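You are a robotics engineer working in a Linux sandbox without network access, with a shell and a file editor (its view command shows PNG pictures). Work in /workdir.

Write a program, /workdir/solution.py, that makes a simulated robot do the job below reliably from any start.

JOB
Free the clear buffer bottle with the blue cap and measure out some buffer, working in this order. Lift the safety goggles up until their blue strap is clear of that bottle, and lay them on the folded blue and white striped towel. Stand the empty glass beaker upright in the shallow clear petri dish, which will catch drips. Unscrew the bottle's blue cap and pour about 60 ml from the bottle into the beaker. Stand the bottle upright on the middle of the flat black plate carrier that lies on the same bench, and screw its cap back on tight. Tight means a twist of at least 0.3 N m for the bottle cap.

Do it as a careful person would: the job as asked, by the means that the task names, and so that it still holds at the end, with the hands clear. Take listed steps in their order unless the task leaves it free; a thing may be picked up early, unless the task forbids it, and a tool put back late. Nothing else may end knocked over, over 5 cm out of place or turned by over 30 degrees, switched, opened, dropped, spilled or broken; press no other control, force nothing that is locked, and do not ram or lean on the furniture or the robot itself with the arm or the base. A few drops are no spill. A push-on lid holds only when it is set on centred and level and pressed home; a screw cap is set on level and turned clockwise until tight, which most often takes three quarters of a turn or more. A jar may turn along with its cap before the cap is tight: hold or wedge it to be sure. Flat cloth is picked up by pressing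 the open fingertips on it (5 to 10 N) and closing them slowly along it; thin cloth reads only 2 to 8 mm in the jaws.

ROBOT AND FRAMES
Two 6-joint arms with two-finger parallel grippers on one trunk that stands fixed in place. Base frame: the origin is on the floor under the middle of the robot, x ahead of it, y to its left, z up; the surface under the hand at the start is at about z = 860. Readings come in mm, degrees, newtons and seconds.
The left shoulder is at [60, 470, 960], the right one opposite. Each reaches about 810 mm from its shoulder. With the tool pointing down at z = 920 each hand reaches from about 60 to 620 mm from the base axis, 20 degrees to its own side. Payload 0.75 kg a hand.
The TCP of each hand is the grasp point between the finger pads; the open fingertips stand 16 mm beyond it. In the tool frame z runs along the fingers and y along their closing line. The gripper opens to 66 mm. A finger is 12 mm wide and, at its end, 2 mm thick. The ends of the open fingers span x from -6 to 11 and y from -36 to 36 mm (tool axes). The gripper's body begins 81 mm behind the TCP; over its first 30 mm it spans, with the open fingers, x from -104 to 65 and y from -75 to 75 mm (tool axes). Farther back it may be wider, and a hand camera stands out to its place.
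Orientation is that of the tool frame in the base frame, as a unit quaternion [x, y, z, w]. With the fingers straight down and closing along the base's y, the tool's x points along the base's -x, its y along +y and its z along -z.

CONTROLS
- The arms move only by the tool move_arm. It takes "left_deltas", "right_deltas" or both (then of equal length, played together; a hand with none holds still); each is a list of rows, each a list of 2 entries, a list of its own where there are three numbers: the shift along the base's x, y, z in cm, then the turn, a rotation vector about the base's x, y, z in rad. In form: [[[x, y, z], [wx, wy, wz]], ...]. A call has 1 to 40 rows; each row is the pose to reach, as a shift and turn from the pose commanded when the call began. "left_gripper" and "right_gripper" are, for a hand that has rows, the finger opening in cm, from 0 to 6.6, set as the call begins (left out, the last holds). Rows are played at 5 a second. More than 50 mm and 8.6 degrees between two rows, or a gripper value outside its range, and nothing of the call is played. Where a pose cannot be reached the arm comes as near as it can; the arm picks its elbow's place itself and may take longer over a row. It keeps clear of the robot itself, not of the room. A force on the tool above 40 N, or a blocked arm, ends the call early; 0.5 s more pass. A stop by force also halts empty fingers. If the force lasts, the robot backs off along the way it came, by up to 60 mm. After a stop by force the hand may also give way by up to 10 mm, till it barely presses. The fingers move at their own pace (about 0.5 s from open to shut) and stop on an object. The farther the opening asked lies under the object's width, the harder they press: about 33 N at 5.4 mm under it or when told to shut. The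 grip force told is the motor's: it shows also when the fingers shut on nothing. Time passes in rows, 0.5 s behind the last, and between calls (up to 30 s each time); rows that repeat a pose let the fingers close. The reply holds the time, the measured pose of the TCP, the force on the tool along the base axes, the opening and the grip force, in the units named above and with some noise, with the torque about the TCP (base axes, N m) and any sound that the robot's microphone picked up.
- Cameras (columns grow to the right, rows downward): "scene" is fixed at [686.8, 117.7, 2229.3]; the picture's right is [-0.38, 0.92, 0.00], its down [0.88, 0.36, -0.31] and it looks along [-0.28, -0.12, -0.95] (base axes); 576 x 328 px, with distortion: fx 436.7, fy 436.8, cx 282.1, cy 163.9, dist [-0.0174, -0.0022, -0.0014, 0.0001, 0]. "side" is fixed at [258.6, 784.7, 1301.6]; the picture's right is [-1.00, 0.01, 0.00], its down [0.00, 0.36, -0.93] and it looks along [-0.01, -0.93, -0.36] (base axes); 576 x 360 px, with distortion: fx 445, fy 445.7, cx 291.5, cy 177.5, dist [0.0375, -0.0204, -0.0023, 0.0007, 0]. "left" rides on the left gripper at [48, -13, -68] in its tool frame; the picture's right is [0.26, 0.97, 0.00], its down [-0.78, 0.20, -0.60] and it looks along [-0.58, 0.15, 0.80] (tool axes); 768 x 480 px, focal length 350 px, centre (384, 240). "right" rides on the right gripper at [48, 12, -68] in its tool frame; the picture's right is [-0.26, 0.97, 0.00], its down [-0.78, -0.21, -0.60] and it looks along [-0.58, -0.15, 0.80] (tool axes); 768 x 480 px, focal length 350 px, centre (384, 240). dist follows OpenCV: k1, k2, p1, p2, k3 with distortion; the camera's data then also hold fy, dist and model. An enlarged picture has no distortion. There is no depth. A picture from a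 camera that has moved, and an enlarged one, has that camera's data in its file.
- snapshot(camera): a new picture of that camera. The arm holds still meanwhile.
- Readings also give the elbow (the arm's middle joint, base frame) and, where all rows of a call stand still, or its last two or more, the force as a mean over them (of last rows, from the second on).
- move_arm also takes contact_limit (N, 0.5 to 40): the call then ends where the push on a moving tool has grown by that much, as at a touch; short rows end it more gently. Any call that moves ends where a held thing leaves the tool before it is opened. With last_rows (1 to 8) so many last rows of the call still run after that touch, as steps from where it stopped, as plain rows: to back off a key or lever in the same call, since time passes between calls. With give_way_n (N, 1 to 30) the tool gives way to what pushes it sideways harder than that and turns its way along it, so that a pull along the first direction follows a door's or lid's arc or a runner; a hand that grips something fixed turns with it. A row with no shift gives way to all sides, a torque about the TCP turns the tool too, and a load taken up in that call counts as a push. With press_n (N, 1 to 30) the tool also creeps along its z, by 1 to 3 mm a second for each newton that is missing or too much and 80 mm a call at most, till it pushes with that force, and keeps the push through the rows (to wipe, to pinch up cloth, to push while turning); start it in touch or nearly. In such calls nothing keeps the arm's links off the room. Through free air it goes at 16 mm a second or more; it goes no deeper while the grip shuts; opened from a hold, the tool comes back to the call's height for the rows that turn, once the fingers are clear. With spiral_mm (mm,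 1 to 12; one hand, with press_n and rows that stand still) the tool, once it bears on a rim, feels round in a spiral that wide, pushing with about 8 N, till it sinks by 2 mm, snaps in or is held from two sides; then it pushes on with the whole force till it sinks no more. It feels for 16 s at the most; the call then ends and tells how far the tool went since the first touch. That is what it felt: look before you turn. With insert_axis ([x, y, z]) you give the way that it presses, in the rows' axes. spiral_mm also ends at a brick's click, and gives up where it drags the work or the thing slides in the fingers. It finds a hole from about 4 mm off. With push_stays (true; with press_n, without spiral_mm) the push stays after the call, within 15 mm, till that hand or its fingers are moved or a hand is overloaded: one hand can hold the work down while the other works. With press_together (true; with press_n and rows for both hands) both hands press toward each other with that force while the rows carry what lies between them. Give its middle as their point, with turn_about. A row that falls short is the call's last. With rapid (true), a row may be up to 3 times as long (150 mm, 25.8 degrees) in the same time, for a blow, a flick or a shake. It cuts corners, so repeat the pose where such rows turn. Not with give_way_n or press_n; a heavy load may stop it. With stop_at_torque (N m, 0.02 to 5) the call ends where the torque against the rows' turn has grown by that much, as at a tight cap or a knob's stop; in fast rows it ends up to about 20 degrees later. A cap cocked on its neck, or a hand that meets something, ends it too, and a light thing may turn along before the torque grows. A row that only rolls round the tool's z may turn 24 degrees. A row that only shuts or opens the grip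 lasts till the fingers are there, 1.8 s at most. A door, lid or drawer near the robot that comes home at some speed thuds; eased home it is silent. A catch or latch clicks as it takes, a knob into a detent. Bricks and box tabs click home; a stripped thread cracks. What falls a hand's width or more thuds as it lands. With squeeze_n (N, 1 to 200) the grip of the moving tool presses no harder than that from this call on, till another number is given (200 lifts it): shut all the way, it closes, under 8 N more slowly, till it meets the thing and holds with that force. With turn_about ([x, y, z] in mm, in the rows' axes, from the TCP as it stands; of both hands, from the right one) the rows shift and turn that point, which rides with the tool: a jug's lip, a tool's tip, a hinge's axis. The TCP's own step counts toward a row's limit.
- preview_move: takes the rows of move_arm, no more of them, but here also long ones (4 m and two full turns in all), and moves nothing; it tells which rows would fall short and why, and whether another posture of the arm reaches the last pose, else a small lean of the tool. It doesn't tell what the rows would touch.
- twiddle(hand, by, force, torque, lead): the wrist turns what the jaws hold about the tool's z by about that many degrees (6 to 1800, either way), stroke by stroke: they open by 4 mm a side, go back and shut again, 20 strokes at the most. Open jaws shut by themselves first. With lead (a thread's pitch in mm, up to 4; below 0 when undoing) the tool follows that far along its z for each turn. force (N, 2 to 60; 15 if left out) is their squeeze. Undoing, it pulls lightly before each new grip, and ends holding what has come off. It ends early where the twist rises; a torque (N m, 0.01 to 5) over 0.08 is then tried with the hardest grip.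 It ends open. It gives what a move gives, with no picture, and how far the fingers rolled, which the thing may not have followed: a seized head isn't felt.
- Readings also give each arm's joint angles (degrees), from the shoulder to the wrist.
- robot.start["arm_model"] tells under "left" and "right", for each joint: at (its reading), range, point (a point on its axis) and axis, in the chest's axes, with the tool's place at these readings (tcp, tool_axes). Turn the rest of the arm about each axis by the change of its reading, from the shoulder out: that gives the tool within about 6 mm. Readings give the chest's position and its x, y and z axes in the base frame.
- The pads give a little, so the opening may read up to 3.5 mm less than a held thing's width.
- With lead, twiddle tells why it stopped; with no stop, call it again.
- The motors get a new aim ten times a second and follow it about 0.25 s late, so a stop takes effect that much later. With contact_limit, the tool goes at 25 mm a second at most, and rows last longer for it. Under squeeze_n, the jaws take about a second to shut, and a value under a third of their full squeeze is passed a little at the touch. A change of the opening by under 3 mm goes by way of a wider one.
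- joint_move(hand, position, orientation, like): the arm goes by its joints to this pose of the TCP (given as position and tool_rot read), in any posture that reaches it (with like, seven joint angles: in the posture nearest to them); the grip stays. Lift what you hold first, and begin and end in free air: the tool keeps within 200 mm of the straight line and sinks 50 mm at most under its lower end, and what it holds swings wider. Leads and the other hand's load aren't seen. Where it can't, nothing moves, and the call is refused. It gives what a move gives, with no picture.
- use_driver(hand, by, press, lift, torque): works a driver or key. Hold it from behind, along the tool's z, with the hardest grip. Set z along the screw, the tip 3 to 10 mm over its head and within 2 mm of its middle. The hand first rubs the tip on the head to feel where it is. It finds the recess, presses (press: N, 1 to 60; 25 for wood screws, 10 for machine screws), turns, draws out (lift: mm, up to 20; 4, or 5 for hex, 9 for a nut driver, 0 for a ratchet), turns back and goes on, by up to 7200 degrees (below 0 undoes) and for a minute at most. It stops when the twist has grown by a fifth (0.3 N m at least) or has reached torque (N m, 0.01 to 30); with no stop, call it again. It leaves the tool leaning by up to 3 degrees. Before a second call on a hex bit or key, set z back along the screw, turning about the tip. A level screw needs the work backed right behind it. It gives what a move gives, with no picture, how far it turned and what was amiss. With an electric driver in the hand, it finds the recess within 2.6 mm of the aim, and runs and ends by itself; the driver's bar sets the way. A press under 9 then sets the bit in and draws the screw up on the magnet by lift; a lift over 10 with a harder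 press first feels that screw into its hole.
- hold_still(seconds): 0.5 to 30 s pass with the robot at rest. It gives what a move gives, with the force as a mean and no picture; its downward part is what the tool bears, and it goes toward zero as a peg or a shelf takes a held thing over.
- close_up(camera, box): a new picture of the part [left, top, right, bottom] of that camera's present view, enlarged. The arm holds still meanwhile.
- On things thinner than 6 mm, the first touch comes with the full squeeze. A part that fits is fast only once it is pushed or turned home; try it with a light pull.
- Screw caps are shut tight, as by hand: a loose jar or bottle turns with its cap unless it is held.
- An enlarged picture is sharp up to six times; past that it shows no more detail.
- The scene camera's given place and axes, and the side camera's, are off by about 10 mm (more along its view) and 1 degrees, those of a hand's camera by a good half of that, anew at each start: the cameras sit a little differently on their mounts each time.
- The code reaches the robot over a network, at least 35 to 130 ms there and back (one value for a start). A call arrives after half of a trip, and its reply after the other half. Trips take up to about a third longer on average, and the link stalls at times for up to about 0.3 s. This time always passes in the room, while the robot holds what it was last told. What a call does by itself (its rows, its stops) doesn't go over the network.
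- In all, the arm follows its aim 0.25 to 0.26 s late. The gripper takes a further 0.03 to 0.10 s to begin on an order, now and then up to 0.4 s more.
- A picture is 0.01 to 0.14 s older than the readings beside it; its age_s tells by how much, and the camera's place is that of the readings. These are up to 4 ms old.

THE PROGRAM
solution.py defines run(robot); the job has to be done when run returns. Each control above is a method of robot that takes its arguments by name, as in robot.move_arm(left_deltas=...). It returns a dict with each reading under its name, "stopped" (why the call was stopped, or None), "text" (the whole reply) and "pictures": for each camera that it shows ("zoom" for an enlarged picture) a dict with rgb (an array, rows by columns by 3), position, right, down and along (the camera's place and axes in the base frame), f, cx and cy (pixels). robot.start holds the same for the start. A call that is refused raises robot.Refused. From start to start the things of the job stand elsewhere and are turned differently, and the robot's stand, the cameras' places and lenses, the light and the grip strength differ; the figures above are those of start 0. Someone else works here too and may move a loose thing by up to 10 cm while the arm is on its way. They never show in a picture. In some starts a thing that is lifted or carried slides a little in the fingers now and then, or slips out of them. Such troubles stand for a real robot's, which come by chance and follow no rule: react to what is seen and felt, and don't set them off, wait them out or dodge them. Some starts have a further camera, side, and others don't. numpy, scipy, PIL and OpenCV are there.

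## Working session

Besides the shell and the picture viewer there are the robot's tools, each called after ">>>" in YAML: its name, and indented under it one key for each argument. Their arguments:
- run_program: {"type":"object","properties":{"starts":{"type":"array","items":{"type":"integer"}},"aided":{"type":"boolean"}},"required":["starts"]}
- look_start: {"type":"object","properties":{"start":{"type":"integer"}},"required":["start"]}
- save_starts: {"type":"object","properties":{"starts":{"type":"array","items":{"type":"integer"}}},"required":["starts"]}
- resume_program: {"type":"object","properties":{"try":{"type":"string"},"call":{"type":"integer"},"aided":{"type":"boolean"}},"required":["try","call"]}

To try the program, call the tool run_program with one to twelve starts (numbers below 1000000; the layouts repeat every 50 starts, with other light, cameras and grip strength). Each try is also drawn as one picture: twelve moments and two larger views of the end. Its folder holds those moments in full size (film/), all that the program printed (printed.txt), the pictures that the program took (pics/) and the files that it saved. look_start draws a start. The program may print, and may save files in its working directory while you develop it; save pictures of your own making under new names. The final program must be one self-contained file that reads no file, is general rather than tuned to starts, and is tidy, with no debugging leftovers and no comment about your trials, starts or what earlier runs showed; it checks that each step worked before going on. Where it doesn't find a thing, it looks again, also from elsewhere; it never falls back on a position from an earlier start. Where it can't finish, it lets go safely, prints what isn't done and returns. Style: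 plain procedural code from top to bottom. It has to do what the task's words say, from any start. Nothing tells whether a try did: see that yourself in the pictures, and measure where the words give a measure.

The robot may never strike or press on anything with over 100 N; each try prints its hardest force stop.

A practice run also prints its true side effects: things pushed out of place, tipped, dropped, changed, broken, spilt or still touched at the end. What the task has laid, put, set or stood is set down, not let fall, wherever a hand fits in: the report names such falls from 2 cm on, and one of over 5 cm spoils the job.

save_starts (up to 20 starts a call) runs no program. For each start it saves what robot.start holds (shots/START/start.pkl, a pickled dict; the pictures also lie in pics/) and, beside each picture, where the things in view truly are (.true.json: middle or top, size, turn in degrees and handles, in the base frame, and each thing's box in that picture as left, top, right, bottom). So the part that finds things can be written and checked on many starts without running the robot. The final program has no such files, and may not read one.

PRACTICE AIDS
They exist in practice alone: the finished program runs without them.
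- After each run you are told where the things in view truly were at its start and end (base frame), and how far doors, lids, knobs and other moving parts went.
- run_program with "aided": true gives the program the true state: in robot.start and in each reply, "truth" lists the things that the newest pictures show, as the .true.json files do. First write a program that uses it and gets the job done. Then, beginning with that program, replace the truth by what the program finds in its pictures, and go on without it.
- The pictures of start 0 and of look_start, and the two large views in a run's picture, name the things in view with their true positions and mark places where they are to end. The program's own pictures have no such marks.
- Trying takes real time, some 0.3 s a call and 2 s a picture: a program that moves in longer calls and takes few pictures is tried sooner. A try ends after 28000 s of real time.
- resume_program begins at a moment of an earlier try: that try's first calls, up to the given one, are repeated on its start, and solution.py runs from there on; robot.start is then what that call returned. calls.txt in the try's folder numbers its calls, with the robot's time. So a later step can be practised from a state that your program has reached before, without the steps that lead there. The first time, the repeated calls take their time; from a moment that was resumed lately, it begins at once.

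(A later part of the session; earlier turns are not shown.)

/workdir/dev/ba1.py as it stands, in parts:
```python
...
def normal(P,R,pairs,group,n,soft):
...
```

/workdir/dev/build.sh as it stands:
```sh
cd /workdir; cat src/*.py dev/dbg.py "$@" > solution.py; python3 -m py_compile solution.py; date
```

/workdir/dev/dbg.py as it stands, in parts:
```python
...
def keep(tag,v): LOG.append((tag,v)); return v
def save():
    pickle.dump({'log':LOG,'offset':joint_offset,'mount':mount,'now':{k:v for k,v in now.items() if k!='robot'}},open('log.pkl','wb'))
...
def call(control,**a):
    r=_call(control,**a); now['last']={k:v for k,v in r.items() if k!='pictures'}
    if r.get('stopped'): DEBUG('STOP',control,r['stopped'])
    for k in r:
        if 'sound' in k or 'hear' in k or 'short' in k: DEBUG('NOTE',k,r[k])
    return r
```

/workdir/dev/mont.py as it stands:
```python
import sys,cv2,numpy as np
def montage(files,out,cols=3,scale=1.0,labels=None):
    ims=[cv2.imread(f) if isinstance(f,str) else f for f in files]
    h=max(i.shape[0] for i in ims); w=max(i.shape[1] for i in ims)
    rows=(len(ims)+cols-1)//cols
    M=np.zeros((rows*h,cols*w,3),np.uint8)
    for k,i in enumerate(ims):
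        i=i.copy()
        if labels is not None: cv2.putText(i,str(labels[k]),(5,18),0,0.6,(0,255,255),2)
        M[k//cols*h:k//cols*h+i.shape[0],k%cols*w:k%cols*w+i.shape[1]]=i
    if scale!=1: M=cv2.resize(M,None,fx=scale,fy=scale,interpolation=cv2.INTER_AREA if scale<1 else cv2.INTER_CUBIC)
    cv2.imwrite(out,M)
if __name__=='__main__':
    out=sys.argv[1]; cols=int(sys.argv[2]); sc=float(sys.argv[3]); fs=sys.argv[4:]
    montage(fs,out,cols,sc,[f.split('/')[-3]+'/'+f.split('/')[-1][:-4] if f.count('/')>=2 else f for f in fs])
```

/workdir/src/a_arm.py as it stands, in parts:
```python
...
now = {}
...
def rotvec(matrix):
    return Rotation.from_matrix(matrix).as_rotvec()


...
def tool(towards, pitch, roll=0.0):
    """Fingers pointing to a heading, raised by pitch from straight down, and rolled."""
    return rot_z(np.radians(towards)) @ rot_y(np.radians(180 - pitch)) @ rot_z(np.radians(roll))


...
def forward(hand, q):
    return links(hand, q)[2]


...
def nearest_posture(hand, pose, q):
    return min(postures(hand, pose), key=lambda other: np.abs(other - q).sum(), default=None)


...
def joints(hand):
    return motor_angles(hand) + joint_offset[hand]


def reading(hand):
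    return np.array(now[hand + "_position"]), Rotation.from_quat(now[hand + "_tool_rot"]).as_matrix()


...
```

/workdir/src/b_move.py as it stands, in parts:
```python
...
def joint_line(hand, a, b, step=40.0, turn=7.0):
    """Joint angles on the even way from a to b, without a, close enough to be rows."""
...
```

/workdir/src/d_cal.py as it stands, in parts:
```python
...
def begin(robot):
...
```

View /workdir/pics/m1.png

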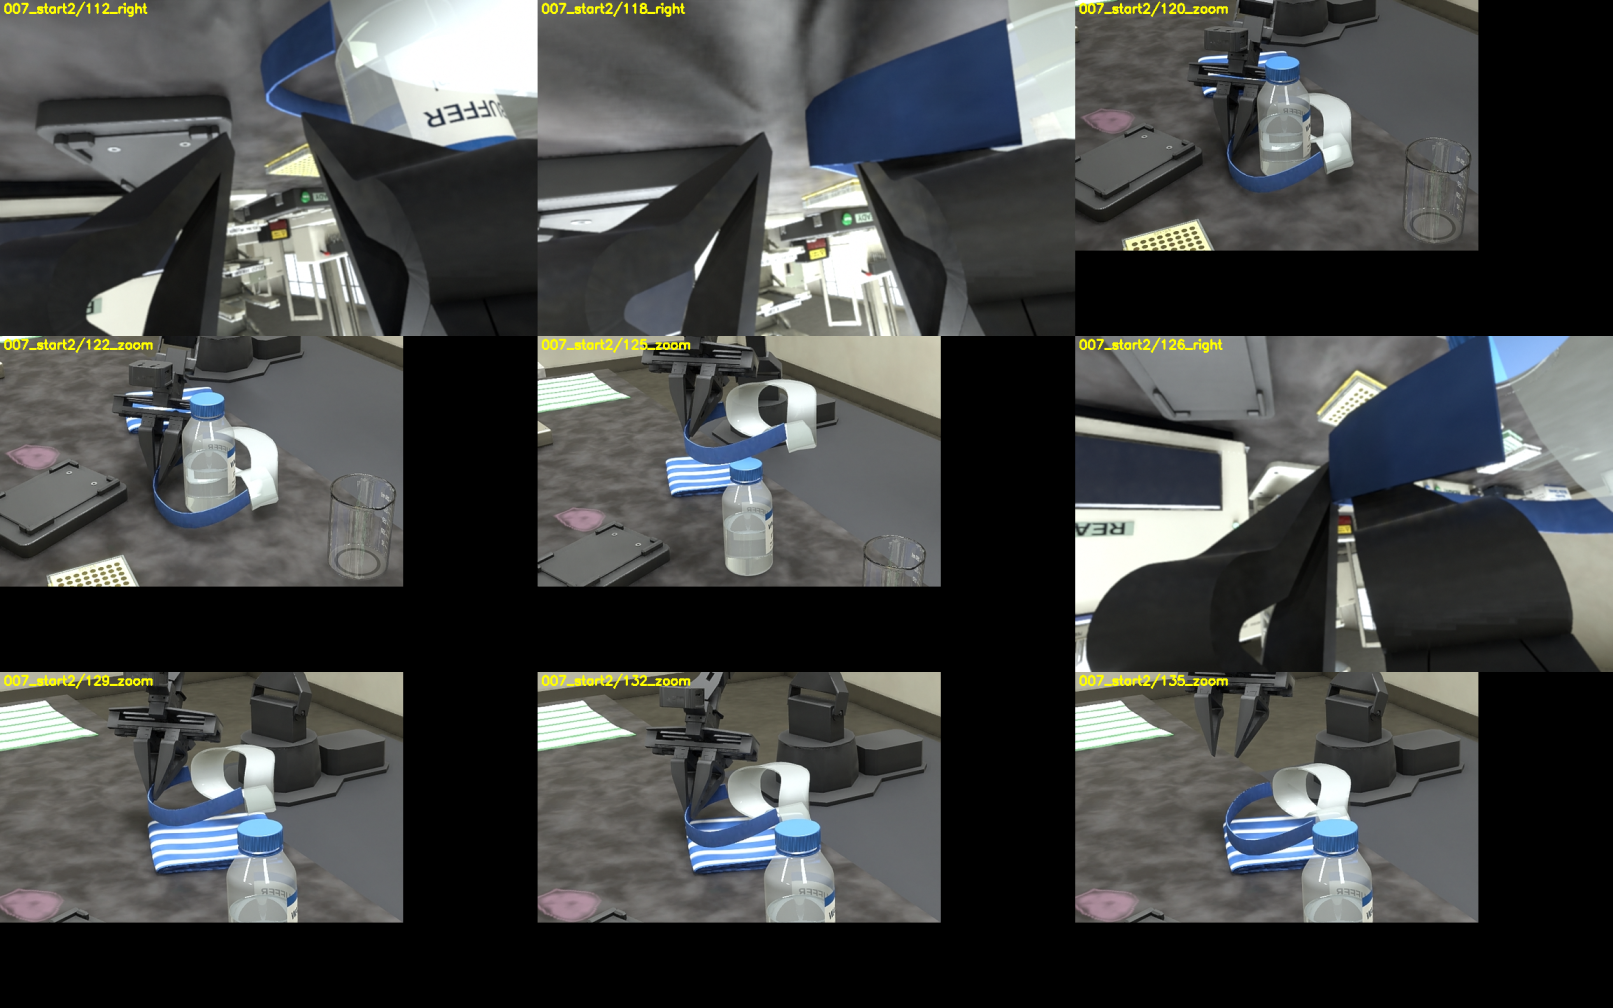

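```bash
cd /workdir; cat > dev/exp5.py <<'E'
def run(robot):
    begin(robot); rng=np.random.default_rng(0); D=[]
    for h,s in(('right',1),('left',-1)):
        aim=reading(h); qa=nearest_posture(h,aim,joints(h))
        def send(q1,tag,step=40.):
            nonlocal aim,qa
            path=joint_line(h,qa,q1,step); assert len(path)<=40
            ps=[forward(h,q) for q in path]
            call('move_arm',**{h+'_deltas':[[((p[0]-aim[0])/10).tolist(),rotvec(p[1]@aim[1].T).tolist()] for p in ps]})
            aim=ps[-1]; qa=q1
            D.append((h,tag,qa.copy(),{k:v for k,v in now.items() if isinstance(k,str) and k.startswith(h)},now['time']))
        for p,a,b,c in[((380,-200,1080),40,10,0),((450,-60,1100),50,50,40),((520,-330,1080),20,80,-30)][:3 if h=='right' else 2]:
            q=nearest_posture(h,(np.array(p,float)*[1,s,1],tool(a*s,b,c*s)),np.radians([0,0,90,0,90,0]))
            send(q,'big')
            sg=rng.choice([-1,1],6)
            for rep in range(2):
                for k in range(7): send(qa+np.radians(.5)*sg*[1,1,1,1,1,2],'small')
                sg=-sg
            for k in range(3): send(qa+np.radians(rng.normal(0,3,6)),'mid')
            send(qa,'hold'); send(qa,'hold')
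        send(nearest_posture(h,(np.array([300,-470*s,1160.]),tool(0,0)),qa),'big')
    keep('D',D); save()
E
bash dev/build.sh dev/exp5.py
```

```text
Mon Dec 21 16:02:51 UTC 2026
```

>>> run_program:
  starts: [2,13]
  aided: true

```text
start 2: the program ran to its end; ended at 94 s after 102 calls; force stops 0; side effects: none; picture: runs/008_start2/film.png
truly, at the start (base frame, mm): safety goggles middle [365.0, 50.0, 897.0], turned -90.0 degrees; blotting towel top [285.0, -250.0, 876.0], turned -109.0 degrees; lab beaker middle [292.0, 248.0, 907.0], turned -101.0 degrees; petri dish top [429.0, 298.0, 864.0], turned 71.0 degrees; buffer bottle middle [375.0, 50.0, 934.0], turned -90.0 degrees; bench carrier top [555.0, -46.0, 884.0], turned -68.0 degrees; bottle cap middle [375.0, 50.0, 1003.0], turned -90.0 degrees; petri dish middle [429.0, 298.0, 867.0], turned 71.0 degrees; blotting towel middle [285.0, -250.0, 868.0], turned -109.0 degrees; teaching block middle [550.0, -610.0, 877.0], turned -82.0 degrees; plate lid middle [570.0, 170.0, 872.0], turned -6.0 degrees; microplate middle [570.0, 170.0, 867.0], turned -6.0 degrees; bench plate reader open key middle [671.0, -278.0, 1042.0], slid to -0.0 (shut 0.0, open 3.0); plate nest middle [570.0, 360.0, 872.0], turned -90.0 degrees
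truly, at the end (base frame, mm): safety goggles middle [365.0, 50.0, 897.0], turned -90.0 degrees; blotting towel top [285.0, -250.0, 876.0], turned -109.0 degrees; lab beaker middle [292.0, 248.0, 907.0], turned -101.0 degrees; petri dish top [429.0, 298.0, 864.0], turned 71.0 degrees; buffer bottle middle [375.0, 50.0, 934.0], turned -90.0 degrees; bench carrier top [555.0, -46.0, 884.0], turned -68.0 degrees; petri dish middle [429.0, 298.0, 867.0], turned 71.0 degrees; blotting towel middle [285.0, -250.0, 868.0], turned -109.0 degrees; microplate middle [580.0, 520.0, 867.0], turned -95.0 degrees; teaching block middle [550.0, -610.0, 877.0], turned -82.0 degrees; plate nest middle [570.0, 360.0, 872.0], turned -90.0 degrees; bench plate reader open key middle [671.0, -278.0, 1042.0], slid to -0.0 (shut 0.0, open 3.0); microplate middle [590.0, 650.0, 867.0], turned -86.0 degrees
truly, parts that move: bench plate reader open key slides from 0 (shut) to 3 (open) mm: -0 at the start, -0 to -0 on the way, -0 at the end; bench plate reader read key slides from 0 (shut) to 3 (open) mm: -0 at the start, -0 to -0 on the way, -0 at the end; bench plate reader tray slides from 0 (shut) to 190 (open) mm: 0 at the start, 0 to 0 on the way, 0 at the end; incubator door turns from 0 (shut) to 115 (open) degrees: 0 at the start, 0 to 0 on the way, 0 at the end; incubator heat key slides from 0 (shut) to 3 (open) mm: -0 at the start, -0 to -0 on the way, -0 at the end; incubator power switch turns from -22 (shut) to 22 (open) degrees: 22 at the start, 22 to 22 on the way, 22 at the end; barcode scan key slides from 0 (shut) to 3 (open) mm: -0 at the start, -0 to -0 on the way, -0 at the end

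start 13: the program ran to its end; ended at 101 s after 102 calls; force stops 0; side effects: none; picture: runs/008_start13/film.png
truly, at the start (base frame, mm): safety goggles middle [415.0, 50.0, 897.0], turned -90.0 degrees; blotting towel top [333.0, -186.0, 876.0], turned 145.0 degrees; lab beaker middle [311.0, 289.0, 907.0], turned 98.0 degrees; petri dish top [461.0, 241.0, 864.0], turned -103.0 degrees; buffer bottle middle [425.0, 50.0, 934.0], turned -90.0 degrees; bench carrier top [597.0, -203.0, 884.0], turned -66.0 degrees; bottle cap middle [425.0, 50.0, 1003.0], turned -90.0 degrees; petri dish middle [461.0, 241.0, 867.0], turned -103.0 degrees; blotting towel middle [333.0, -186.0, 868.0], turned 145.0 degrees; teaching block middle [600.0, -610.0, 877.0], turned -82.0 degrees; plate lid middle [620.0, 170.0, 872.0], turned -6.0 degrees; microplate middle [620.0, 170.0, 867.0], turned -6.0 degrees
truly, at the end (base frame, mm): safety goggles middle [415.0, 50.0, 897.0], turned -90.0 degrees; blotting towel top [333.0, -186.0, 876.0], turned 145.0 degrees; lab beaker middle [311.0, 289.0, 907.0], turned 98.0 degrees; petri dish top [461.0, 241.0, 864.0], turned -103.0 degrees; buffer bottle middle [424.0, 52.0, 934.0], turned -93.0 degrees; bench carrier top [597.0, -203.0, 884.0], turned -66.0 degrees; petri dish middle [461.0, 241.0, 867.0], turned -103.0 degrees; blotting towel middle [333.0, -186.0, 868.0], turned 145.0 degrees; teaching block middle [600.0, -610.0, 877.0], turned -82.0 degrees; microplate middle [630.0, 520.0, 867.0], turned -95.0 degrees; plate nest middle [620.0, 360.0, 872.0], turned -90.0 degrees
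truly, parts that move: bench plate reader open key slides from 0 (shut) to 3 (open) mm: -0 at the start, -0 to -0 on the way, -0 at the end; bench plate reader read key slides from 0 (shut) to 3 (open) mm: -0 at the start, -0 to -0 on the way, -0 at the end; bench plate reader tray slides from 0 (shut) to 190 (open) mm: 0 at the start, 0 to 0 on the way, 0 at the end; incubator door turns from 0 (shut) to 115 (open) degrees: 0 at the start, 0 to 0 on the way, 0 at the end; incubator heat key slides from 0 (shut) to 3 (open) mm: -0 at the start, -0 to -0 on the way, -0 at the end; incubator power switch turns from -22 (shut) to 22 (open) degrees: 22 at the start, 22 to 22 on the way, 22 at the end; barcode scan key slides from 0 (shut) to 3 (open) mm: -0 at the start, -0 to -0 on the way, -0 at the end
```

```bash
cd /workdir; ls; ls src dev runs; cat src/a_arm.py src/b_move.py
```

```text
__pycache__
dev
pics
runs
shots
solution.py
src
start0
dev:
ba0.py
ba1.py
boxfit.py
build.sh
crop.py
dbg.py
exp1.py
exp2.py
exp3.py
exp4.py
exp5.py
fing0.py
intr.py
kin.py
lib0.py
model0.py
model1.py
mont.py
off.py
reach.py
summ.py
vis0.py

runs:
003_start2
004_start2
005_start2
006_start2
006_start22
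006_start5
007_start2
008_start13
008_start2

src:
a_arm.py
b_move.py
c_cam.py
d_cal.py
import itertools

import cv2
import numpy as np
from scipy.optimize import least_squares
from scipy.spatial.transform import Rotation

# Lengths are in mm, in the base frame. A pose is a pair (position, rotation matrix).
BENCH = 860.0
UP = np.array([0.0, 0.0, 1.0])
HANDS = ("left", "right")
SHOULDER = {"left": np.array([60.0, 470.0, 960.0]), "right": np.array([60.0, -470.0, 960.0])}
UPPER_ARM = np.array([60.0, 0.0, 300.0])
FOREARM, HAND_LENGTH = 300.0, 200.0
JOINT_LOW = np.radians([-175, -104, 14, -175, -105, -175])
JOINT_HIGH = np.radians([175, 70, 160, 175, 126, 175])

# The robot, its newest readings, and the calibration found at this start.
now = {}
joint_offset = {}
mount = {}


class Trouble(Exception):
    """A step did not work."""


# ---------------------------------------------------------------- geometry

def rot(vector):
    return cv2.Rodrigues(np.asarray(vector, float))[0]


def rotvec(matrix):
    return Rotation.from_matrix(matrix).as_rotvec()


def rot_y(angle):
    c, s = np.cos(angle), np.sin(angle)
    return np.array([[c, 0, s], [0, 1, 0], [-s, 0, c]])


def rot_z(angle):
    c, s = np.cos(angle), np.sin(angle)
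    return np.array([[c, -s, 0], [s, c, 0], [0, 0, 1]])


def length(vector):
    return float(np.linalg.norm(vector))


def unit(vector):
    return np.asarray(vector, float) / length(vector)


def degrees_between(a, b):
    return float(np.degrees(np.arccos(np.clip((np.sum(a * b) - 1) / 2, -1, 1))))


def heading(vector):
    return float(np.degrees(np.arctan2(vector[1], vector[0])))


def level(degrees):
    return rot_z(np.radians(degrees))[:, 0]


def at(point, z):
    return np.array([point[0], point[1], z], float)


def tool(towards, pitch, roll=0.0):
    """Fingers pointing to a heading, raised by pitch from straight down, and rolled."""
    return rot_z(np.radians(towards)) @ rot_y(np.radians(180 - pitch)) @ rot_z(np.radians(roll))


def compose(a, b):
    return a[0] + a[1] @ b[0], a[1] @ b[1]


def inverse(a):
    return -a[1].T @ a[0], a[1].T


def place(pose, points):
    return np.asarray(points, float) @ pose[1].T + pose[0]


def shifted(pose, shift):
    return pose[0] + shift, pose[1]


def turned(pose, point, vector):
    turn = rot(vector)
    return point + turn @ (pose[0] - point), turn @ pose[1]


# ---------------------------------------------------------------- kinematics

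def links(hand, q):
    upper = rot_z(q[0]) @ rot_y(q[1])
    elbow = SHOULDER[hand] + upper @ UPPER_ARM
    fore = upper @ rot_y(q[2])
    wrist = elbow + fore[:, 2] * FOREARM
    axes = fore @ rot_z(q[3]) @ rot_y(q[4]) @ rot_z(q[5])
    return elbow, wrist, (wrist + axes[:, 2] * HAND_LENGTH, axes)


def forward(hand, q):
    return links(hand, q)[2]


def postures(hand, pose):
    """The elbow-up joint angles that reach a pose."""
    wrist = pose[0] - pose[1][:, 2] * HAND_LENGTH - SHOULDER[hand]
    upper, crook = length(UPPER_ARM), np.arctan2(UPPER_ARM[0], UPPER_ARM[2])
    cosine = (wrist @ wrist - upper ** 2 - FOREARM ** 2) / (2 * upper * FOREARM)
    if abs(cosine) > 1:
        return []
    bend = np.arccos(cosine)
    lean = np.arctan2(np.hypot(*wrist[:2]), wrist[2])
    lean -= np.arctan2(FOREARM * np.sin(bend), upper + FOREARM * cosine)
    swing = np.arctan2(wrist[1], wrist[0])
    m = (rot_z(swing) @ rot_y(lean + bend)).T @ pose[1]
    found = [np.array([swing, lean - crook, bend + crook, np.arctan2(s * m[1, 2], s * m[0, 2]),
                       s * np.arccos(np.clip(m[2, 2], -1, 1)), np.arctan2(s * m[2, 1], -s * m[2, 0])])
             for s in (1, -1)]
    return [q for q in found if joint_room(hand, q) > 0]


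def joint_room(hand, q):
    """Degrees left to the nearest joint end."""
    motor = q - joint_offset[hand]
    return float(np.degrees(min((motor - JOINT_LOW).min(), (JOINT_HIGH - motor).min())))


def nearest_posture(hand, pose, q):
    return min(postures(hand, pose), key=lambda other: np.abs(other - q).sum(), default=None)


def motor_angles(hand):
    side = -1 if hand == "left" else 1
    return np.radians(now[hand + "_joint angles"])[[0, 1, 3, 4, 5, 6]] * [side, 1, 1, side, 1, side]


def joints(hand):
    return motor_angles(hand) + joint_offset[hand]


def reading(hand):
    return np.array(now[hand + "_position"]), Rotation.from_quat(now[hand + "_tool_rot"]).as_matrix()


def correction(hand, motor, offset):
    """What takes a pose as the motors tell it to the true pose."""
    return compose(forward(hand, motor + offset), inverse(forward(hand, motor)))


def pose_of(hand):
    return compose(correction(hand, motor_angles(hand), joint_offset[hand]), reading(hand))


def gap(hand):
    return now[hand + "_finger_gap"]


# ---------------------------------------------------------------- motion

def call(control, **arguments):
    reply = getattr(now["robot"], control)(**arguments)
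    now.update({key: value for key, value in reply.items() if key.startswith(HANDS) or key == "time"})
    return reply


def play(hand, path, rest=1, **options):
    """Run through true joint angles, one row each. Returns why the arm stopped early, or None."""
    poses = [forward(hand, q - joint_offset[hand]) for q in path]
    poses += poses[-1:] * rest
    origin = reading(hand)
    for first in range(0, len(poses), 40):
        rows, last = [], origin
        for pose in poses[first:first + 40]:
            rows.append([((pose[0] - origin[0]) / 10).tolist(), rotvec(pose[1] @ origin[1].T).tolist()])
            last = pose
        stopped = call("move_arm", **{hand + "_deltas": rows}, **options)["stopped"]
        if stopped:
            return stopped
        origin = last
    return None


def between(a, b, step, turn):
    """Poses on the straight way from a to b, without a."""
    vector = rotvec(b[1] @ a[1].T)
    count = int(max(1, np.ceil(length(b[0] - a[0]) / step), np.ceil(np.degrees(length(vector)) / turn)))
    return [(a[0] + (b[0] - a[0]) * k / count, rot(vector * k / count) @ a[1]) for k in range(1, count + 1)]


def track(hand, poses, q):
    """Joint angles that follow close poses from q on without a jump, or None."""
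    path = []
    for pose in poses:
        following = nearest_posture(hand, pose, q)
        if following is None or np.abs(following - q).max() > 0.6:
            return None
        q = following
        path.append(q)
    return path


def joint_line(hand, a, b, step=40.0, turn=7.0):
    """Joint angles on the even way from a to b, without a, close enough to be rows."""
    poses = [forward(hand, a + (b - a) * k / 12) for k in range(13)]
    longest = max(max(length(p[0] - n[0]) / step, degrees_between(p[1], n[1]) / turn)
                  for p, n in zip(poses, poses[1:]))
    count = int(max(1, np.ceil(12 * longest), np.ceil(np.degrees(np.abs(b - a).max()) / (1.5 * turn))))
    return [a + (b - a) * k / count for k in range(1, count + 1)]


def slide(hand, pose, step=20.0, turn=4.0, **options):
    """Move straight to a true pose. Returns why the arm stopped early, or None."""
    path = track(hand, between(pose_of(hand), pose, step, turn), joints(hand))
    if path is None:
        raise Trouble(f"the {hand} arm cannot follow a straight way")
    return play(hand, path, **options)


def miss(hand, pose):
    actual = pose_of(hand)
    return length(actual[0] - pose[0]), degrees_between(actual[1], pose[1])


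def grip(hand, opening, rows=4, **options):
    still = [[[0, 0, 0], [0, 0, 0]]] * rows
    call("move_arm", **{hand + "_deltas": still, hand + "_gripper": opening / 10}, **options)
    return gap(hand)
```

```bash
cd /workdir; cat src/c_cam.py src/d_cal.py
```

```text
# ---------------------------------------------------------------- cameras

# A finger's tip edge, a point on each silhouette edge that leaves it, and its hull, as
# (x, distance outward from the jaw's face, z) in the tool frame.
TIP_OUTLINE = np.array([[12.5, 9.6, -3], [8.6, 1.4, 15.9], [8.6, 0.1, 15.9], [-1.2, 0.1, 15.9], [-13.4, 3.2, -20]])
FINGER_HULL = np.array([[9, 0, 16], [-1.5, 0, 16], [9, 2, 16], [-1.5, 2, 16], [-28, 6, -62], [-28, 30, -62],
                        [27, 5, -45], [27, 28, -45], [30, 5, -55], [30, 28, -55], [25, 5, -66], [25, 30, -66]], float)


def finger(points, side, opening):
    return (points + [0, opening / 2, 0]) * [1, side, 1]


def told_pose(picture):
    axes = np.stack([picture["right"], picture["down"], picture["along"]], 1)
    return np.array(picture["position"], float), Rotation.from_matrix(axes).as_matrix()


def make_view(camera, picture):
    view = dict(picture, camera=camera, told=told_pose(picture))
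    if camera in HANDS:
        view.update(motor=motor_angles(camera), gap=gap(camera),
                    reading=compose(view["told"], inverse(mount[camera, "told"])))
    view["pose"] = true_camera(view, joint_offset, mount)
    return view


def true_camera(view, offsets, mounts):
    camera = view["camera"]
    if camera not in HANDS:
        return compose(view["told"], mounts[camera])
    hand = compose(correction(camera, view["motor"], offsets[camera]), view["reading"])
    return compose(hand, mounts[camera])


def snapshot(camera):
    return make_view(camera, call("snapshot", camera=camera)["pictures"][camera])


def project(view, points, pose=None):
    """Pixel places (column, row) of points; those behind the camera land far outside."""
    local = place(inverse(pose or view["pose"]), points)
    x, y = np.moveaxis(local[..., :2] / np.maximum(local[..., 2:], 1e-3), -1, 0)
    if "dist" in view:
        k1, k2, p1, p2, k3 = view["dist"]
        r = np.minimum(x * x + y * y, 2.0)
        gain = 1 + r * (k1 + r * (k2 + r * k3))
        x, y = x * gain + 2 * p1 * x * y + p2 * (r + 2 * x * x), y * gain + p1 * (r + 2 * y * y) + 2 * p2 * x * y
    pixels = np.stack([view["cx"] + view["f"] * x, view["cy"] + view.get("fy", view["f"]) * y], -1)
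    return np.clip(pixels - 0.5, -3e4, 3e4)


def sample(image, pixels):
    flat = pixels.reshape(pixels.shape[0], -1, 2).astype(np.float32)
    values = cv2.remap(image, flat, None, cv2.INTER_LINEAR)
    return values.reshape(pixels.shape[:-1] + image.shape[2:])


def close_up(camera, centre, radius):
    """An enlarged view of a ball of space."""
    whole = now["whole", camera]
    if camera in HANDS:
        whole = dict(whole, pose=compose(pose_of(camera), mount[camera]))
    height, width = whole["rgb"].shape[:2]
    depth = max(place(inverse(whole["pose"]), centre)[2], 1.0)
    half = np.clip(radius * whole["f"] / depth, height / 12, height / 2) * np.array([width / height, 1])
    middle = np.clip(project(whole, centre), half, [width, height] - half)
    box = np.round(np.r_[middle - half, middle + half]).astype(int).tolist()
    return make_view(camera, call("close_up", camera=camera, box=box)["pictures"]["zoom"])


def past_fingers(view, margin):
    """Where a hand camera's own fingers, grown by a margin in pixels, do not hide the room."""
    clear = np.ones(view["rgb"].shape[:2], np.uint8)
    if view["camera"] in HANDS:
        for side in (-1, 1):
            pixels = project(view, finger(FINGER_HULL, side, view["gap"]), mount[view["camera"]])
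            hull = cv2.convexHull(np.round(pixels).astype(np.int32))
            cv2.fillConvexPoly(clear, hull, 0)
            cv2.polylines(clear, [hull], True, 0, int(2 * margin + 1))
    return clear > 0


def log_grey(view, blur=0.7):
    return np.log(cv2.GaussianBlur(view["rgb"].astype(np.float32).mean(2), (0, 0), blur) + 8)


bench_origin = np.array([150.0, -620.0])


def bench_grid(cell, z=BENCH):
    x, y = np.meshgrid(np.arange(150, 800, cell), np.arange(-620, 620, cell), indexing="ij")
    return np.stack([x, y, np.full_like(x, z, dtype=float)], -1)


# ---------------------------------------------------------------- calibration

# For the left hand (mirrored for the right): TCP, heading, pitch and roll of each survey view.
SURVEY = [((330, 330, 1110), -25, 0, 0), ((420, 230, 1080), -35, -10, -70), ((330, 130, 1090), -50, 0, 10),
          ((400, -40, 1090), -60, 42, 165), ((300, 20, 1080), -25, 40, 150), ((370, 230, 1080), -75, 45, 100),
          ((300, 330, 1070), 15, 40, 140), ((380, 400, 1090), -10, 0, 60)]


def bench_pattern(view, cell, margin):
    """The bench's mottling as a view sees it, laid flat, and where it is usable."""
    grid = bench_grid(cell)
    colour = view["rgb"].astype(np.float32)
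    plain = past_fingers(view, margin) & (np.ptp(colour, axis=2) < 0.25 * colour.max(2) + 8) & (colour.max(2) < 235)
    pixels = project(view, grid)
    ray = grid - view["pose"][0]
    footprint = (ray @ view["pose"][1][:, 2]) ** 2 / view["f"] / np.abs(ray[..., 2])
    usable = (sample(plain.astype(np.float32), pixels) > 0.99) & (footprint < 4)
    flat = sample(log_grey(view), pixels)

    def smooth(image, mm):
        weight = cv2.GaussianBlur(usable.astype(np.float32), (0, 0), mm / cell)
        return cv2.GaussianBlur(image * usable, (0, 0), mm / cell) / (weight + 1e-6)

    edges = np.abs(smooth(flat, 1.0) - smooth(flat, 3.0)) > 0.055
    usable &= cv2.dilate(edges.astype(np.uint8), np.ones((int(10 / cell) | 1,) * 2)) == 0
    pattern = smooth(flat, 1.1 * cell) - smooth(flat, 6 * cell)
    pattern = np.clip(pattern / (np.sqrt(smooth(pattern ** 2, 18)) + 0.006), -2, 2) * usable
    return pattern.astype(np.float32), usable.astype(np.float32)


def match_patterns(a, b, search, half=15):
    """Grid places in pattern a and their likes in pattern b, as rows of (i, j, i, j)."""
    size, found = 2 * half + 1, []
    cover = [cv2.blur(usable, (size, size), borderType=cv2.BORDER_CONSTANT) for _, usable in (a, b)]
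    wide = np.pad(b[0], search + half)
    for i, j in np.argwhere(((cover[0] > 0.6) & (cover[1] > 0.5))[half:-half:half, half:-half:half]) * half + half:
        patch, mask = (image[i - half:i + half + 1, j - half:j + half + 1] for image in a)
        window = wide[i:i + 2 * search + size, j:j + 2 * search + size]
        energy = np.maximum(cv2.matchTemplate(window ** 2, mask, cv2.TM_CCORR), 0.4 * (patch ** 2).sum())
        score = cv2.matchTemplate(window, patch, cv2.TM_CCORR) / np.sqrt(energy * (patch ** 2).sum() + 1e-6)
        u, v = np.unravel_index(score.argmax(), score.shape)
        if score[u, v] > (0.6 if search > 8 else 0.72) and 0 < min(u, v) and max(u, v) < 2 * search:
            di, dj = peak_shift(score[u - 1:u + 2, v]), peak_shift(score[u, v - 1:v + 2])
            found.append([i, j, i + u + di - search, j + v + dj - search])
    found = np.array(found, np.float32).reshape(-1, 4)
    if search <= 8:
        return found
    if len(found) < 5:
        return found[:0]
    warp, agree = cv2.estimateAffine2D(found[:, :2].copy(), found[:, 2:].copy(), ransacReprojThreshold=1.8)
    if warp is None or agree.sum() < 5 or np.abs(warp[:, :2] - np.eye(2)).max() > 0.25:
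        return found[:0]
    return found[agree[:, 0] > 0]


def peak_shift(three):
    return float((three[2] - three[0]) / (2 * max(2 * three[1] - three[0] - three[2], 1e-9)))


def find_fingertips(hand, views):
    """Pixel places of both tips: their outline is the one edge that stays put in all views."""
    slopes = [np.clip(np.stack(np.gradient(log_grey(view, 1.0))[::-1], -1), -0.1, 0.1) for view in views]
    slope, view, tips = np.mean(slopes, 0), views[0], []
    shifts = np.stack(np.meshgrid(*[np.arange(-36, 36.1, 0.5)] * 2), -1).reshape(-1, 2)
    for side in (-1, 1):
        outline = project(view, finger(TIP_OUTLINE, side, view["gap"]), mount[hand])
        score = 0
        for a, b in (outline[0:2], outline[2:4], outline[3:5]):
            outward = -side * unit([b[1] - a[1], a[0] - b[0]])
            along = a + (b - a) * np.linspace(0.08, 0.92, 14)[:, None]
            score = score + sample(slope @ outward.astype(np.float32), along + shifts[:, None]).mean(1)
        tips.append(outline[2] + shifts[score.argmax()])
    return np.array(tips)


def calibration_from(x):
    offsets = {hand: np.radians(x[12 * k:12 * k + 6]) for k, hand in enumerate(HANDS)}
    mounts = {hand: compose(mount[hand, "told"], (x[12 * k + 6:12 * k + 9], rot(np.radians(x[12 * k + 9:12 * k + 12]))))
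              for k, hand in enumerate(HANDS)}
    mounts["scene"] = x[24:27], rot(np.radians(x[27:30]))
    return offsets, mounts


def fit_calibration(x, views, index, rays, tips, softness):
    """Joint offsets and camera mounts under which matched rays meet on the bench."""
    spread = np.array([1, 1, 1, 2.5, 2.5, 2.5, 5, 5, 8, 0.7, 0.7, 0.7] * 2 + [8, 8, 16, 1, 1, 1])
    sharpness = np.array([1.0 if view["camera"] in HANDS else 0.3 for view in views])[index]
    hand_views = {view["camera"]: view for view in views if view["camera"] in HANDS}

    def bench_errors(offsets, mounts):
        positions, axes = (np.array(part)[index] for part in zip(*[true_camera(v, offsets, mounts) for v in views]))
        way = np.einsum("nkij,nkj->nki", axes, rays)
        way *= (BENCH - positions[..., 2:]) / way[..., 2:]
        apart = np.diff((positions + way)[..., :2], axis=1)[:, 0]
        return apart * 500 / np.linalg.norm(np.linalg.norm(way, axis=2) * sharpness, axis=1)[:, None]

    def errors(x):
        offsets, mounts = calibration_from(x)
        tip_errors = [project(view, finger(TIP_OUTLINE[2], side, view["gap"]), mounts[hand]) - tip
                      for hand, view in hand_views.items() for side, tip in zip((-1, 1), tips[hand])]
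        return np.r_[(bench_errors(offsets, mounts) * weight).ravel(), 2 * np.ravel(tip_errors), x / spread]

    for scale in softness:
        apart = np.linalg.norm(bench_errors(*calibration_from(x)), axis=1, keepdims=True)
        weight = 0.5 / np.sqrt(1 + (apart / scale) ** 2) / max(1, scale / 2)
        x = least_squares(errors, x, method="lm", max_nfev=70).x
    return x, np.linalg.norm(bench_errors(*calibration_from(x)), axis=1)


def calibrate(views):
    """Find the joints' offsets and the cameras' true mounts. Returns whether the views agree."""
    x = np.zeros(30)
    for cell, search, margin, softness in [(2.5, 32, 25, (40, 15, 6, 3)), (2.5, 20, 12, (10, 5, 2)),
                                           (1.5, 6, 8, (3, 1)), (1.5, 4, 8, (1, 1))]:
        patterns = [bench_pattern(view, cell, margin) for view in views]
        index, rays = [], []
        for a, b in itertools.combinations(range(len(views)), 2):
            if views[a]["camera"] in HANDS or views[b]["camera"] in HANDS:
                for found in match_patterns(patterns[a], patterns[b], search):
                    points = [at(bench_origin + cell * part, BENCH) for part in (found[:2], found[2:])]
                    index.append([a, b])
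                    rays.append([place(inverse(views[k]["pose"]), point) for k, point in zip((a, b), points)])
        if len(index) < 30:
            return False
        tips = {hand: find_fingertips(hand, [view for view in views if view["camera"] == hand]) for hand in HANDS}
        x, apart = fit_calibration(x, views, np.array(index), np.array(rays), tips, softness)
        offsets, mounts = calibration_from(x)
        joint_offset.update(offsets)
        mount.update(mounts)
        for view in views:
            view["pose"] = true_camera(view, offsets, mounts)
        DEBUG('cal', cell, search, len(index), np.percentile(apart, [50, 75, 90]).round(2), x.round(2))
    cameras = np.array([view["camera"] for view in views])[np.array(index)[apart < 2]]
    shared = [np.sum((cameras == a).any(1) & (cameras == b).any(1) & (cameras[:, 0] != cameras[:, 1]))
              for a, b in itertools.combinations(HANDS + ("scene",), 2)]
    DEBUG('shared', shared, tips)
    return np.median(apart) < 1.5 and sorted(shared)[1] > 25


def begin(robot):
    now.clear()
    now.update({key: value for key, value in robot.start.items() if key.startswith(HANDS)}, robot=robot)
    mount["scene"] = np.zeros(3), np.eye(3)
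    for hand in HANDS:
        joint_offset[hand] = np.zeros(6)
        mount[hand] = mount[hand, "told"] = compose(inverse(reading(hand)), told_pose(robot.start["pictures"][hand]))
    for camera in HANDS + ("scene",):
        now["whole", camera] = make_view(camera, robot.start["pictures"][camera])
```

```bash
cd /workdir; cat dev/dbg.py dev/build.sh dev/off.py dev/exp3.py dev/exp4.py dev/exp5.py
```

```text
import pickle, time as _time
np.set_printoptions(precision=2, suppress=True, linewidth=220)
LOG=[]
def DEBUG(*a):
    with open('debug.txt','a') as f: print('[%.0f]'%now.get('time',0),*a,file=f)
def keep(tag,v): LOG.append((tag,v)); return v
def save():
    pickle.dump({'log':LOG,'offset':joint_offset,'mount':mount,'now':{k:v for k,v in now.items() if k!='robot'}},open('log.pkl','wb'))
def restore(robot,run):
    d=pickle.load(open('/workdir/runs/%s/log.pkl'%run,'rb'))
    joint_offset.update(d['offset']); mount.update(d['mount']); now.update(d['now']); now['robot']=robot
    call('hold_still',seconds=0.5)
def truth(r,name):
    return [t for t in r['truth'] if t['name']==name and ('centre' in t or name=='bench carrier')][0]
def jgo(hand,pose,q=None,**kw):
    q=nearest_posture(hand,pose,joints(hand) if q is None else np.radians(q))
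    assert q is not None,'no ik'
    return play(hand,joint_line(hand,joints(hand),q),**kw)
def err(hand,pose):
    a=pose_of(hand); return np.r_[a[0]-pose[0],np.degrees(rotvec(a[1]@pose[1].T))].round(1)
def st(hand): return 'gap',gap(hand),now[hand+'_finger_force'],'F',now[hand+'_force'],'T',now[hand+'_torque']
def fine(hand,pose,n=4,tol=1.0):
    for k in range(n):
        slide(hand,pose)
        d,a=miss(hand,pose)
        if d<tol and a<.7: break
    return err(hand,pose)
def tr(r,*names):
    return [(t['name'],t['centre'],t['yaw'],t['tilt'],t['foot_top_z']) for t in r['truth'] if t['name'] in names and 'centre' in t]
def peek(cam,c,r,*names):
    v=keep('peek',close_up(cam,np.array(c,float),r)); DEBUG('  peek',len(LOG),tr(now['last'],*names)); return v
def fixside(robot):
    mount['side']=np.zeros(3),np.eye(3); now['whole','side']=make_view('side',robot.snapshot(camera='side')['pictures']['side'])
_call=call
def call(control,**a):
    r=_call(control,**a); now['last']={k:v for k,v in r.items() if k!='pictures'}
    if r.get('stopped'): DEBUG('STOP',control,r['stopped'])
    for k in r:
        if 'sound' in k or 'hear' in k or 'short' in k: DEBUG('NOTE',k,r[k])
    return r
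cd /workdir; cat src/*.py dev/dbg.py "$@" > solution.py; python3 -m py_compile solution.py; date
import sys,glob,json
sys.path.insert(0,'/workdir/dev')
for _f in sorted(glob.glob('/workdir/src/*.py'))+['/workdir/dev/dbg.py']: exec(compile(open(_f).read(),_f,'exec'))
from mont import montage
def load(run):
    d=pickle.load(open(f'/workdir/runs/{run}/log.pkl','rb'))
    joint_offset.update(d['offset']); mount.update(d['mount']); now.update(d['now']); return d['log']
def fix(v): v['pose']=true_camera(v,joint_offset,mount); return v
def bgr(v,g=.7): return np.ascontiguousarray((255*(v['rgb'][...,::-1]/255.)**g).astype(np.uint8))
def draw(im,v,P,col=(0,255,0),closed=False,k=1):
    cv2.polylines(im,[np.round(((project(v,P)+.5)*k-.5)*8).astype(np.int32)],closed,col,1,cv2.LINE_AA,3)
def old_views(run):
    out=[]
    for t,r in pickle.load(open(f'/workdir/runs/{run}/log.pkl','rb')):
        if t=='snap':
            h=list(r['pictures'])[0]; now.update(r['state']); out.append(make_view(h,r['pictures'][h]))
    return out
def facing(v,centre,r,n=400,up=UP):
    "the view resampled on a plane through centre that faces the camera"
    a=unit(centre-v['pose'][0]); x=unit(np.cross(a,up)); y=np.cross(a,x); t=np.linspace(-r,r,n)
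    P=centre+t[None,:,None]*x+t[:,None,None]*y
    w=dict(v,pose=(v['pose'][0],np.stack([x,y,a],1)),f=length(centre-v['pose'][0])*(n-1)/2/r,cx=n/2,cy=n/2,rgb=sample(v['rgb'],project(v,P))); w.pop('dist',0); w.pop('fy',0); return w
def run(robot):
    begin(robot); keep('start',robot.start)
    views=[]
    jgo('right',(np.array([300,-470,1160.]),tool(0,0)))
    for hand,s in(('left',1),('right',-1)):
        for p,a,b,c in SURVEY:
            pose=(np.array(p,float)*[1,s,1],tool(a*s,b,c*s))
            jgo(hand,pose,[0,0,90,0,90,0],rest=2); DEBUG(hand,np.degrees(joints(hand)).round(),miss(hand,pose))
            views.append(snapshot(hand))
        jgo(hand,(np.array([150,s*650,1160.]),tool(s*60,0)),[0,0,90,0,90,0])
    for y in(-250,0,250): views.append(close_up('scene',np.array([440,y,BENCH]),220))
    keep('views',[dict(v) for v in views])
    t=_time.time(); print(calibrate(views),_time.time()-t)
    save()
def run(robot):
    restore(robot,'006_start2'); fixside(robot)
    h='right'; P=(np.array([400,-60,1020.]),tool(45,38))
    jgo(h,(np.array([350,-250,1100.]),tool(30,20)))
    jgo(h,P,rest=0); DEBUG('arr',err(h,P),st(h))
    for k in range(4): call('hold_still',seconds=.5); DEBUG('hold',err(h,P),st(h))
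    for ax in range(3):
        for d in(1,1,1,1,1,1,-1,-1,-1,-1,-1,-1):
            a=pose_of(h); v=[0,0,0]; v[ax]=d/10
            call('move_arm',right_deltas=[[v,[0,0,0]]]); DEBUG('step',ax,d,err(h,a),now[h+'_force'])
    for k in range(5): slide(h,P); DEBUG('corr',err(h,P))
    R=tool(45,38); tip=np.array([375+46,50-62,870.]); G=(tip-R@[4,0,16],R)
    grip(h,30)
    DEBUG(fine(h,shifted(G,-70*R[:,2])))
    keep('pre',snapshot(h))
    DEBUG(fine(h,G),st(h)); keep('at',snapshot(h))
    grip(h,0,rows=6); DEBUG(st(h)); peek('side',[375,50,930],160,'safety goggles')
    slide(h,shifted(G,30*UP),step=10); DEBUG(st(h)); peek('side',[375,50,930],160,'safety goggles')
    slide(h,shifted(G,175*UP),step=15); DEBUG(st(h),err(h,shifted(G,175*UP))); peek('side',[375,50,1020],160,'safety goggles','buffer bottle')
    keep('held',snapshot(h))
    rel=G[0]-[365,50,860]
    T=(np.array([285,-250,878.])+rel,R)
    jgo(h,shifted(T,160*UP)); slide(h,shifted(T,20*UP)); peek('side',[285,-250,930],160,'safety goggles')
    DEBUG(slide(h,T,step=5),err(h,T),st(h)); peek('side',[285,-250,930],160,'safety goggles')
    grip(h,30); slide(h,shifted(T,100*UP)); peek('side',[285,-250,930],160,'safety goggles')
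    jgo(h,(np.array([300,-470,1160.]),tool(0,0)))
    save()
def run(robot):
    begin(robot); rng=np.random.default_rng(0); D=[]
    for h,s in(('right',1),('left',-1)):
        aim=reading(h); qa=nearest_posture(h,aim,joints(h))
        def send(q1,tag,step=40.):
            nonlocal aim,qa
            path=joint_line(h,qa,q1,step); assert len(path)<=40
            ps=[forward(h,q) for q in path]
            call('move_arm',**{h+'_deltas':[[((p[0]-aim[0])/10).tolist(),rotvec(p[1]@aim[1].T).tolist()] for p in ps]})
            aim=ps[-1]; qa=q1
            D.append((h,tag,qa.copy(),{k:v for k,v in now.items() if isinstance(k,str) and k.startswith(h)},now['time']))
        for p,a,b,c in[((380,-200,1080),40,10,0),((450,-60,1100),50,50,40),((520,-330,1080),20,80,-30)][:3 if h=='right' else 2]:
            q=nearest_posture(h,(np.array(p,float)*[1,s,1],tool(a*s,b,c*s)),np.radians([0,0,90,0,90,0]))
            send(q,'big')
            sg=rng.choice([-1,1],6)
            for rep in range(2):
                for k in range(7): send(qa+np.radians(.5)*sg*[1,1,1,1,1,2],'small')
                sg=-sg
            for k in range(3): send(qa+np.radians(rng.normal(0,3,6)),'mid')
            send(qa,'hold'); send(qa,'hold')
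        send(nearest_posture(h,(np.array([300,-470*s,1160.]),tool(0,0)),qa),'big')
    keep('D',D); save()
```

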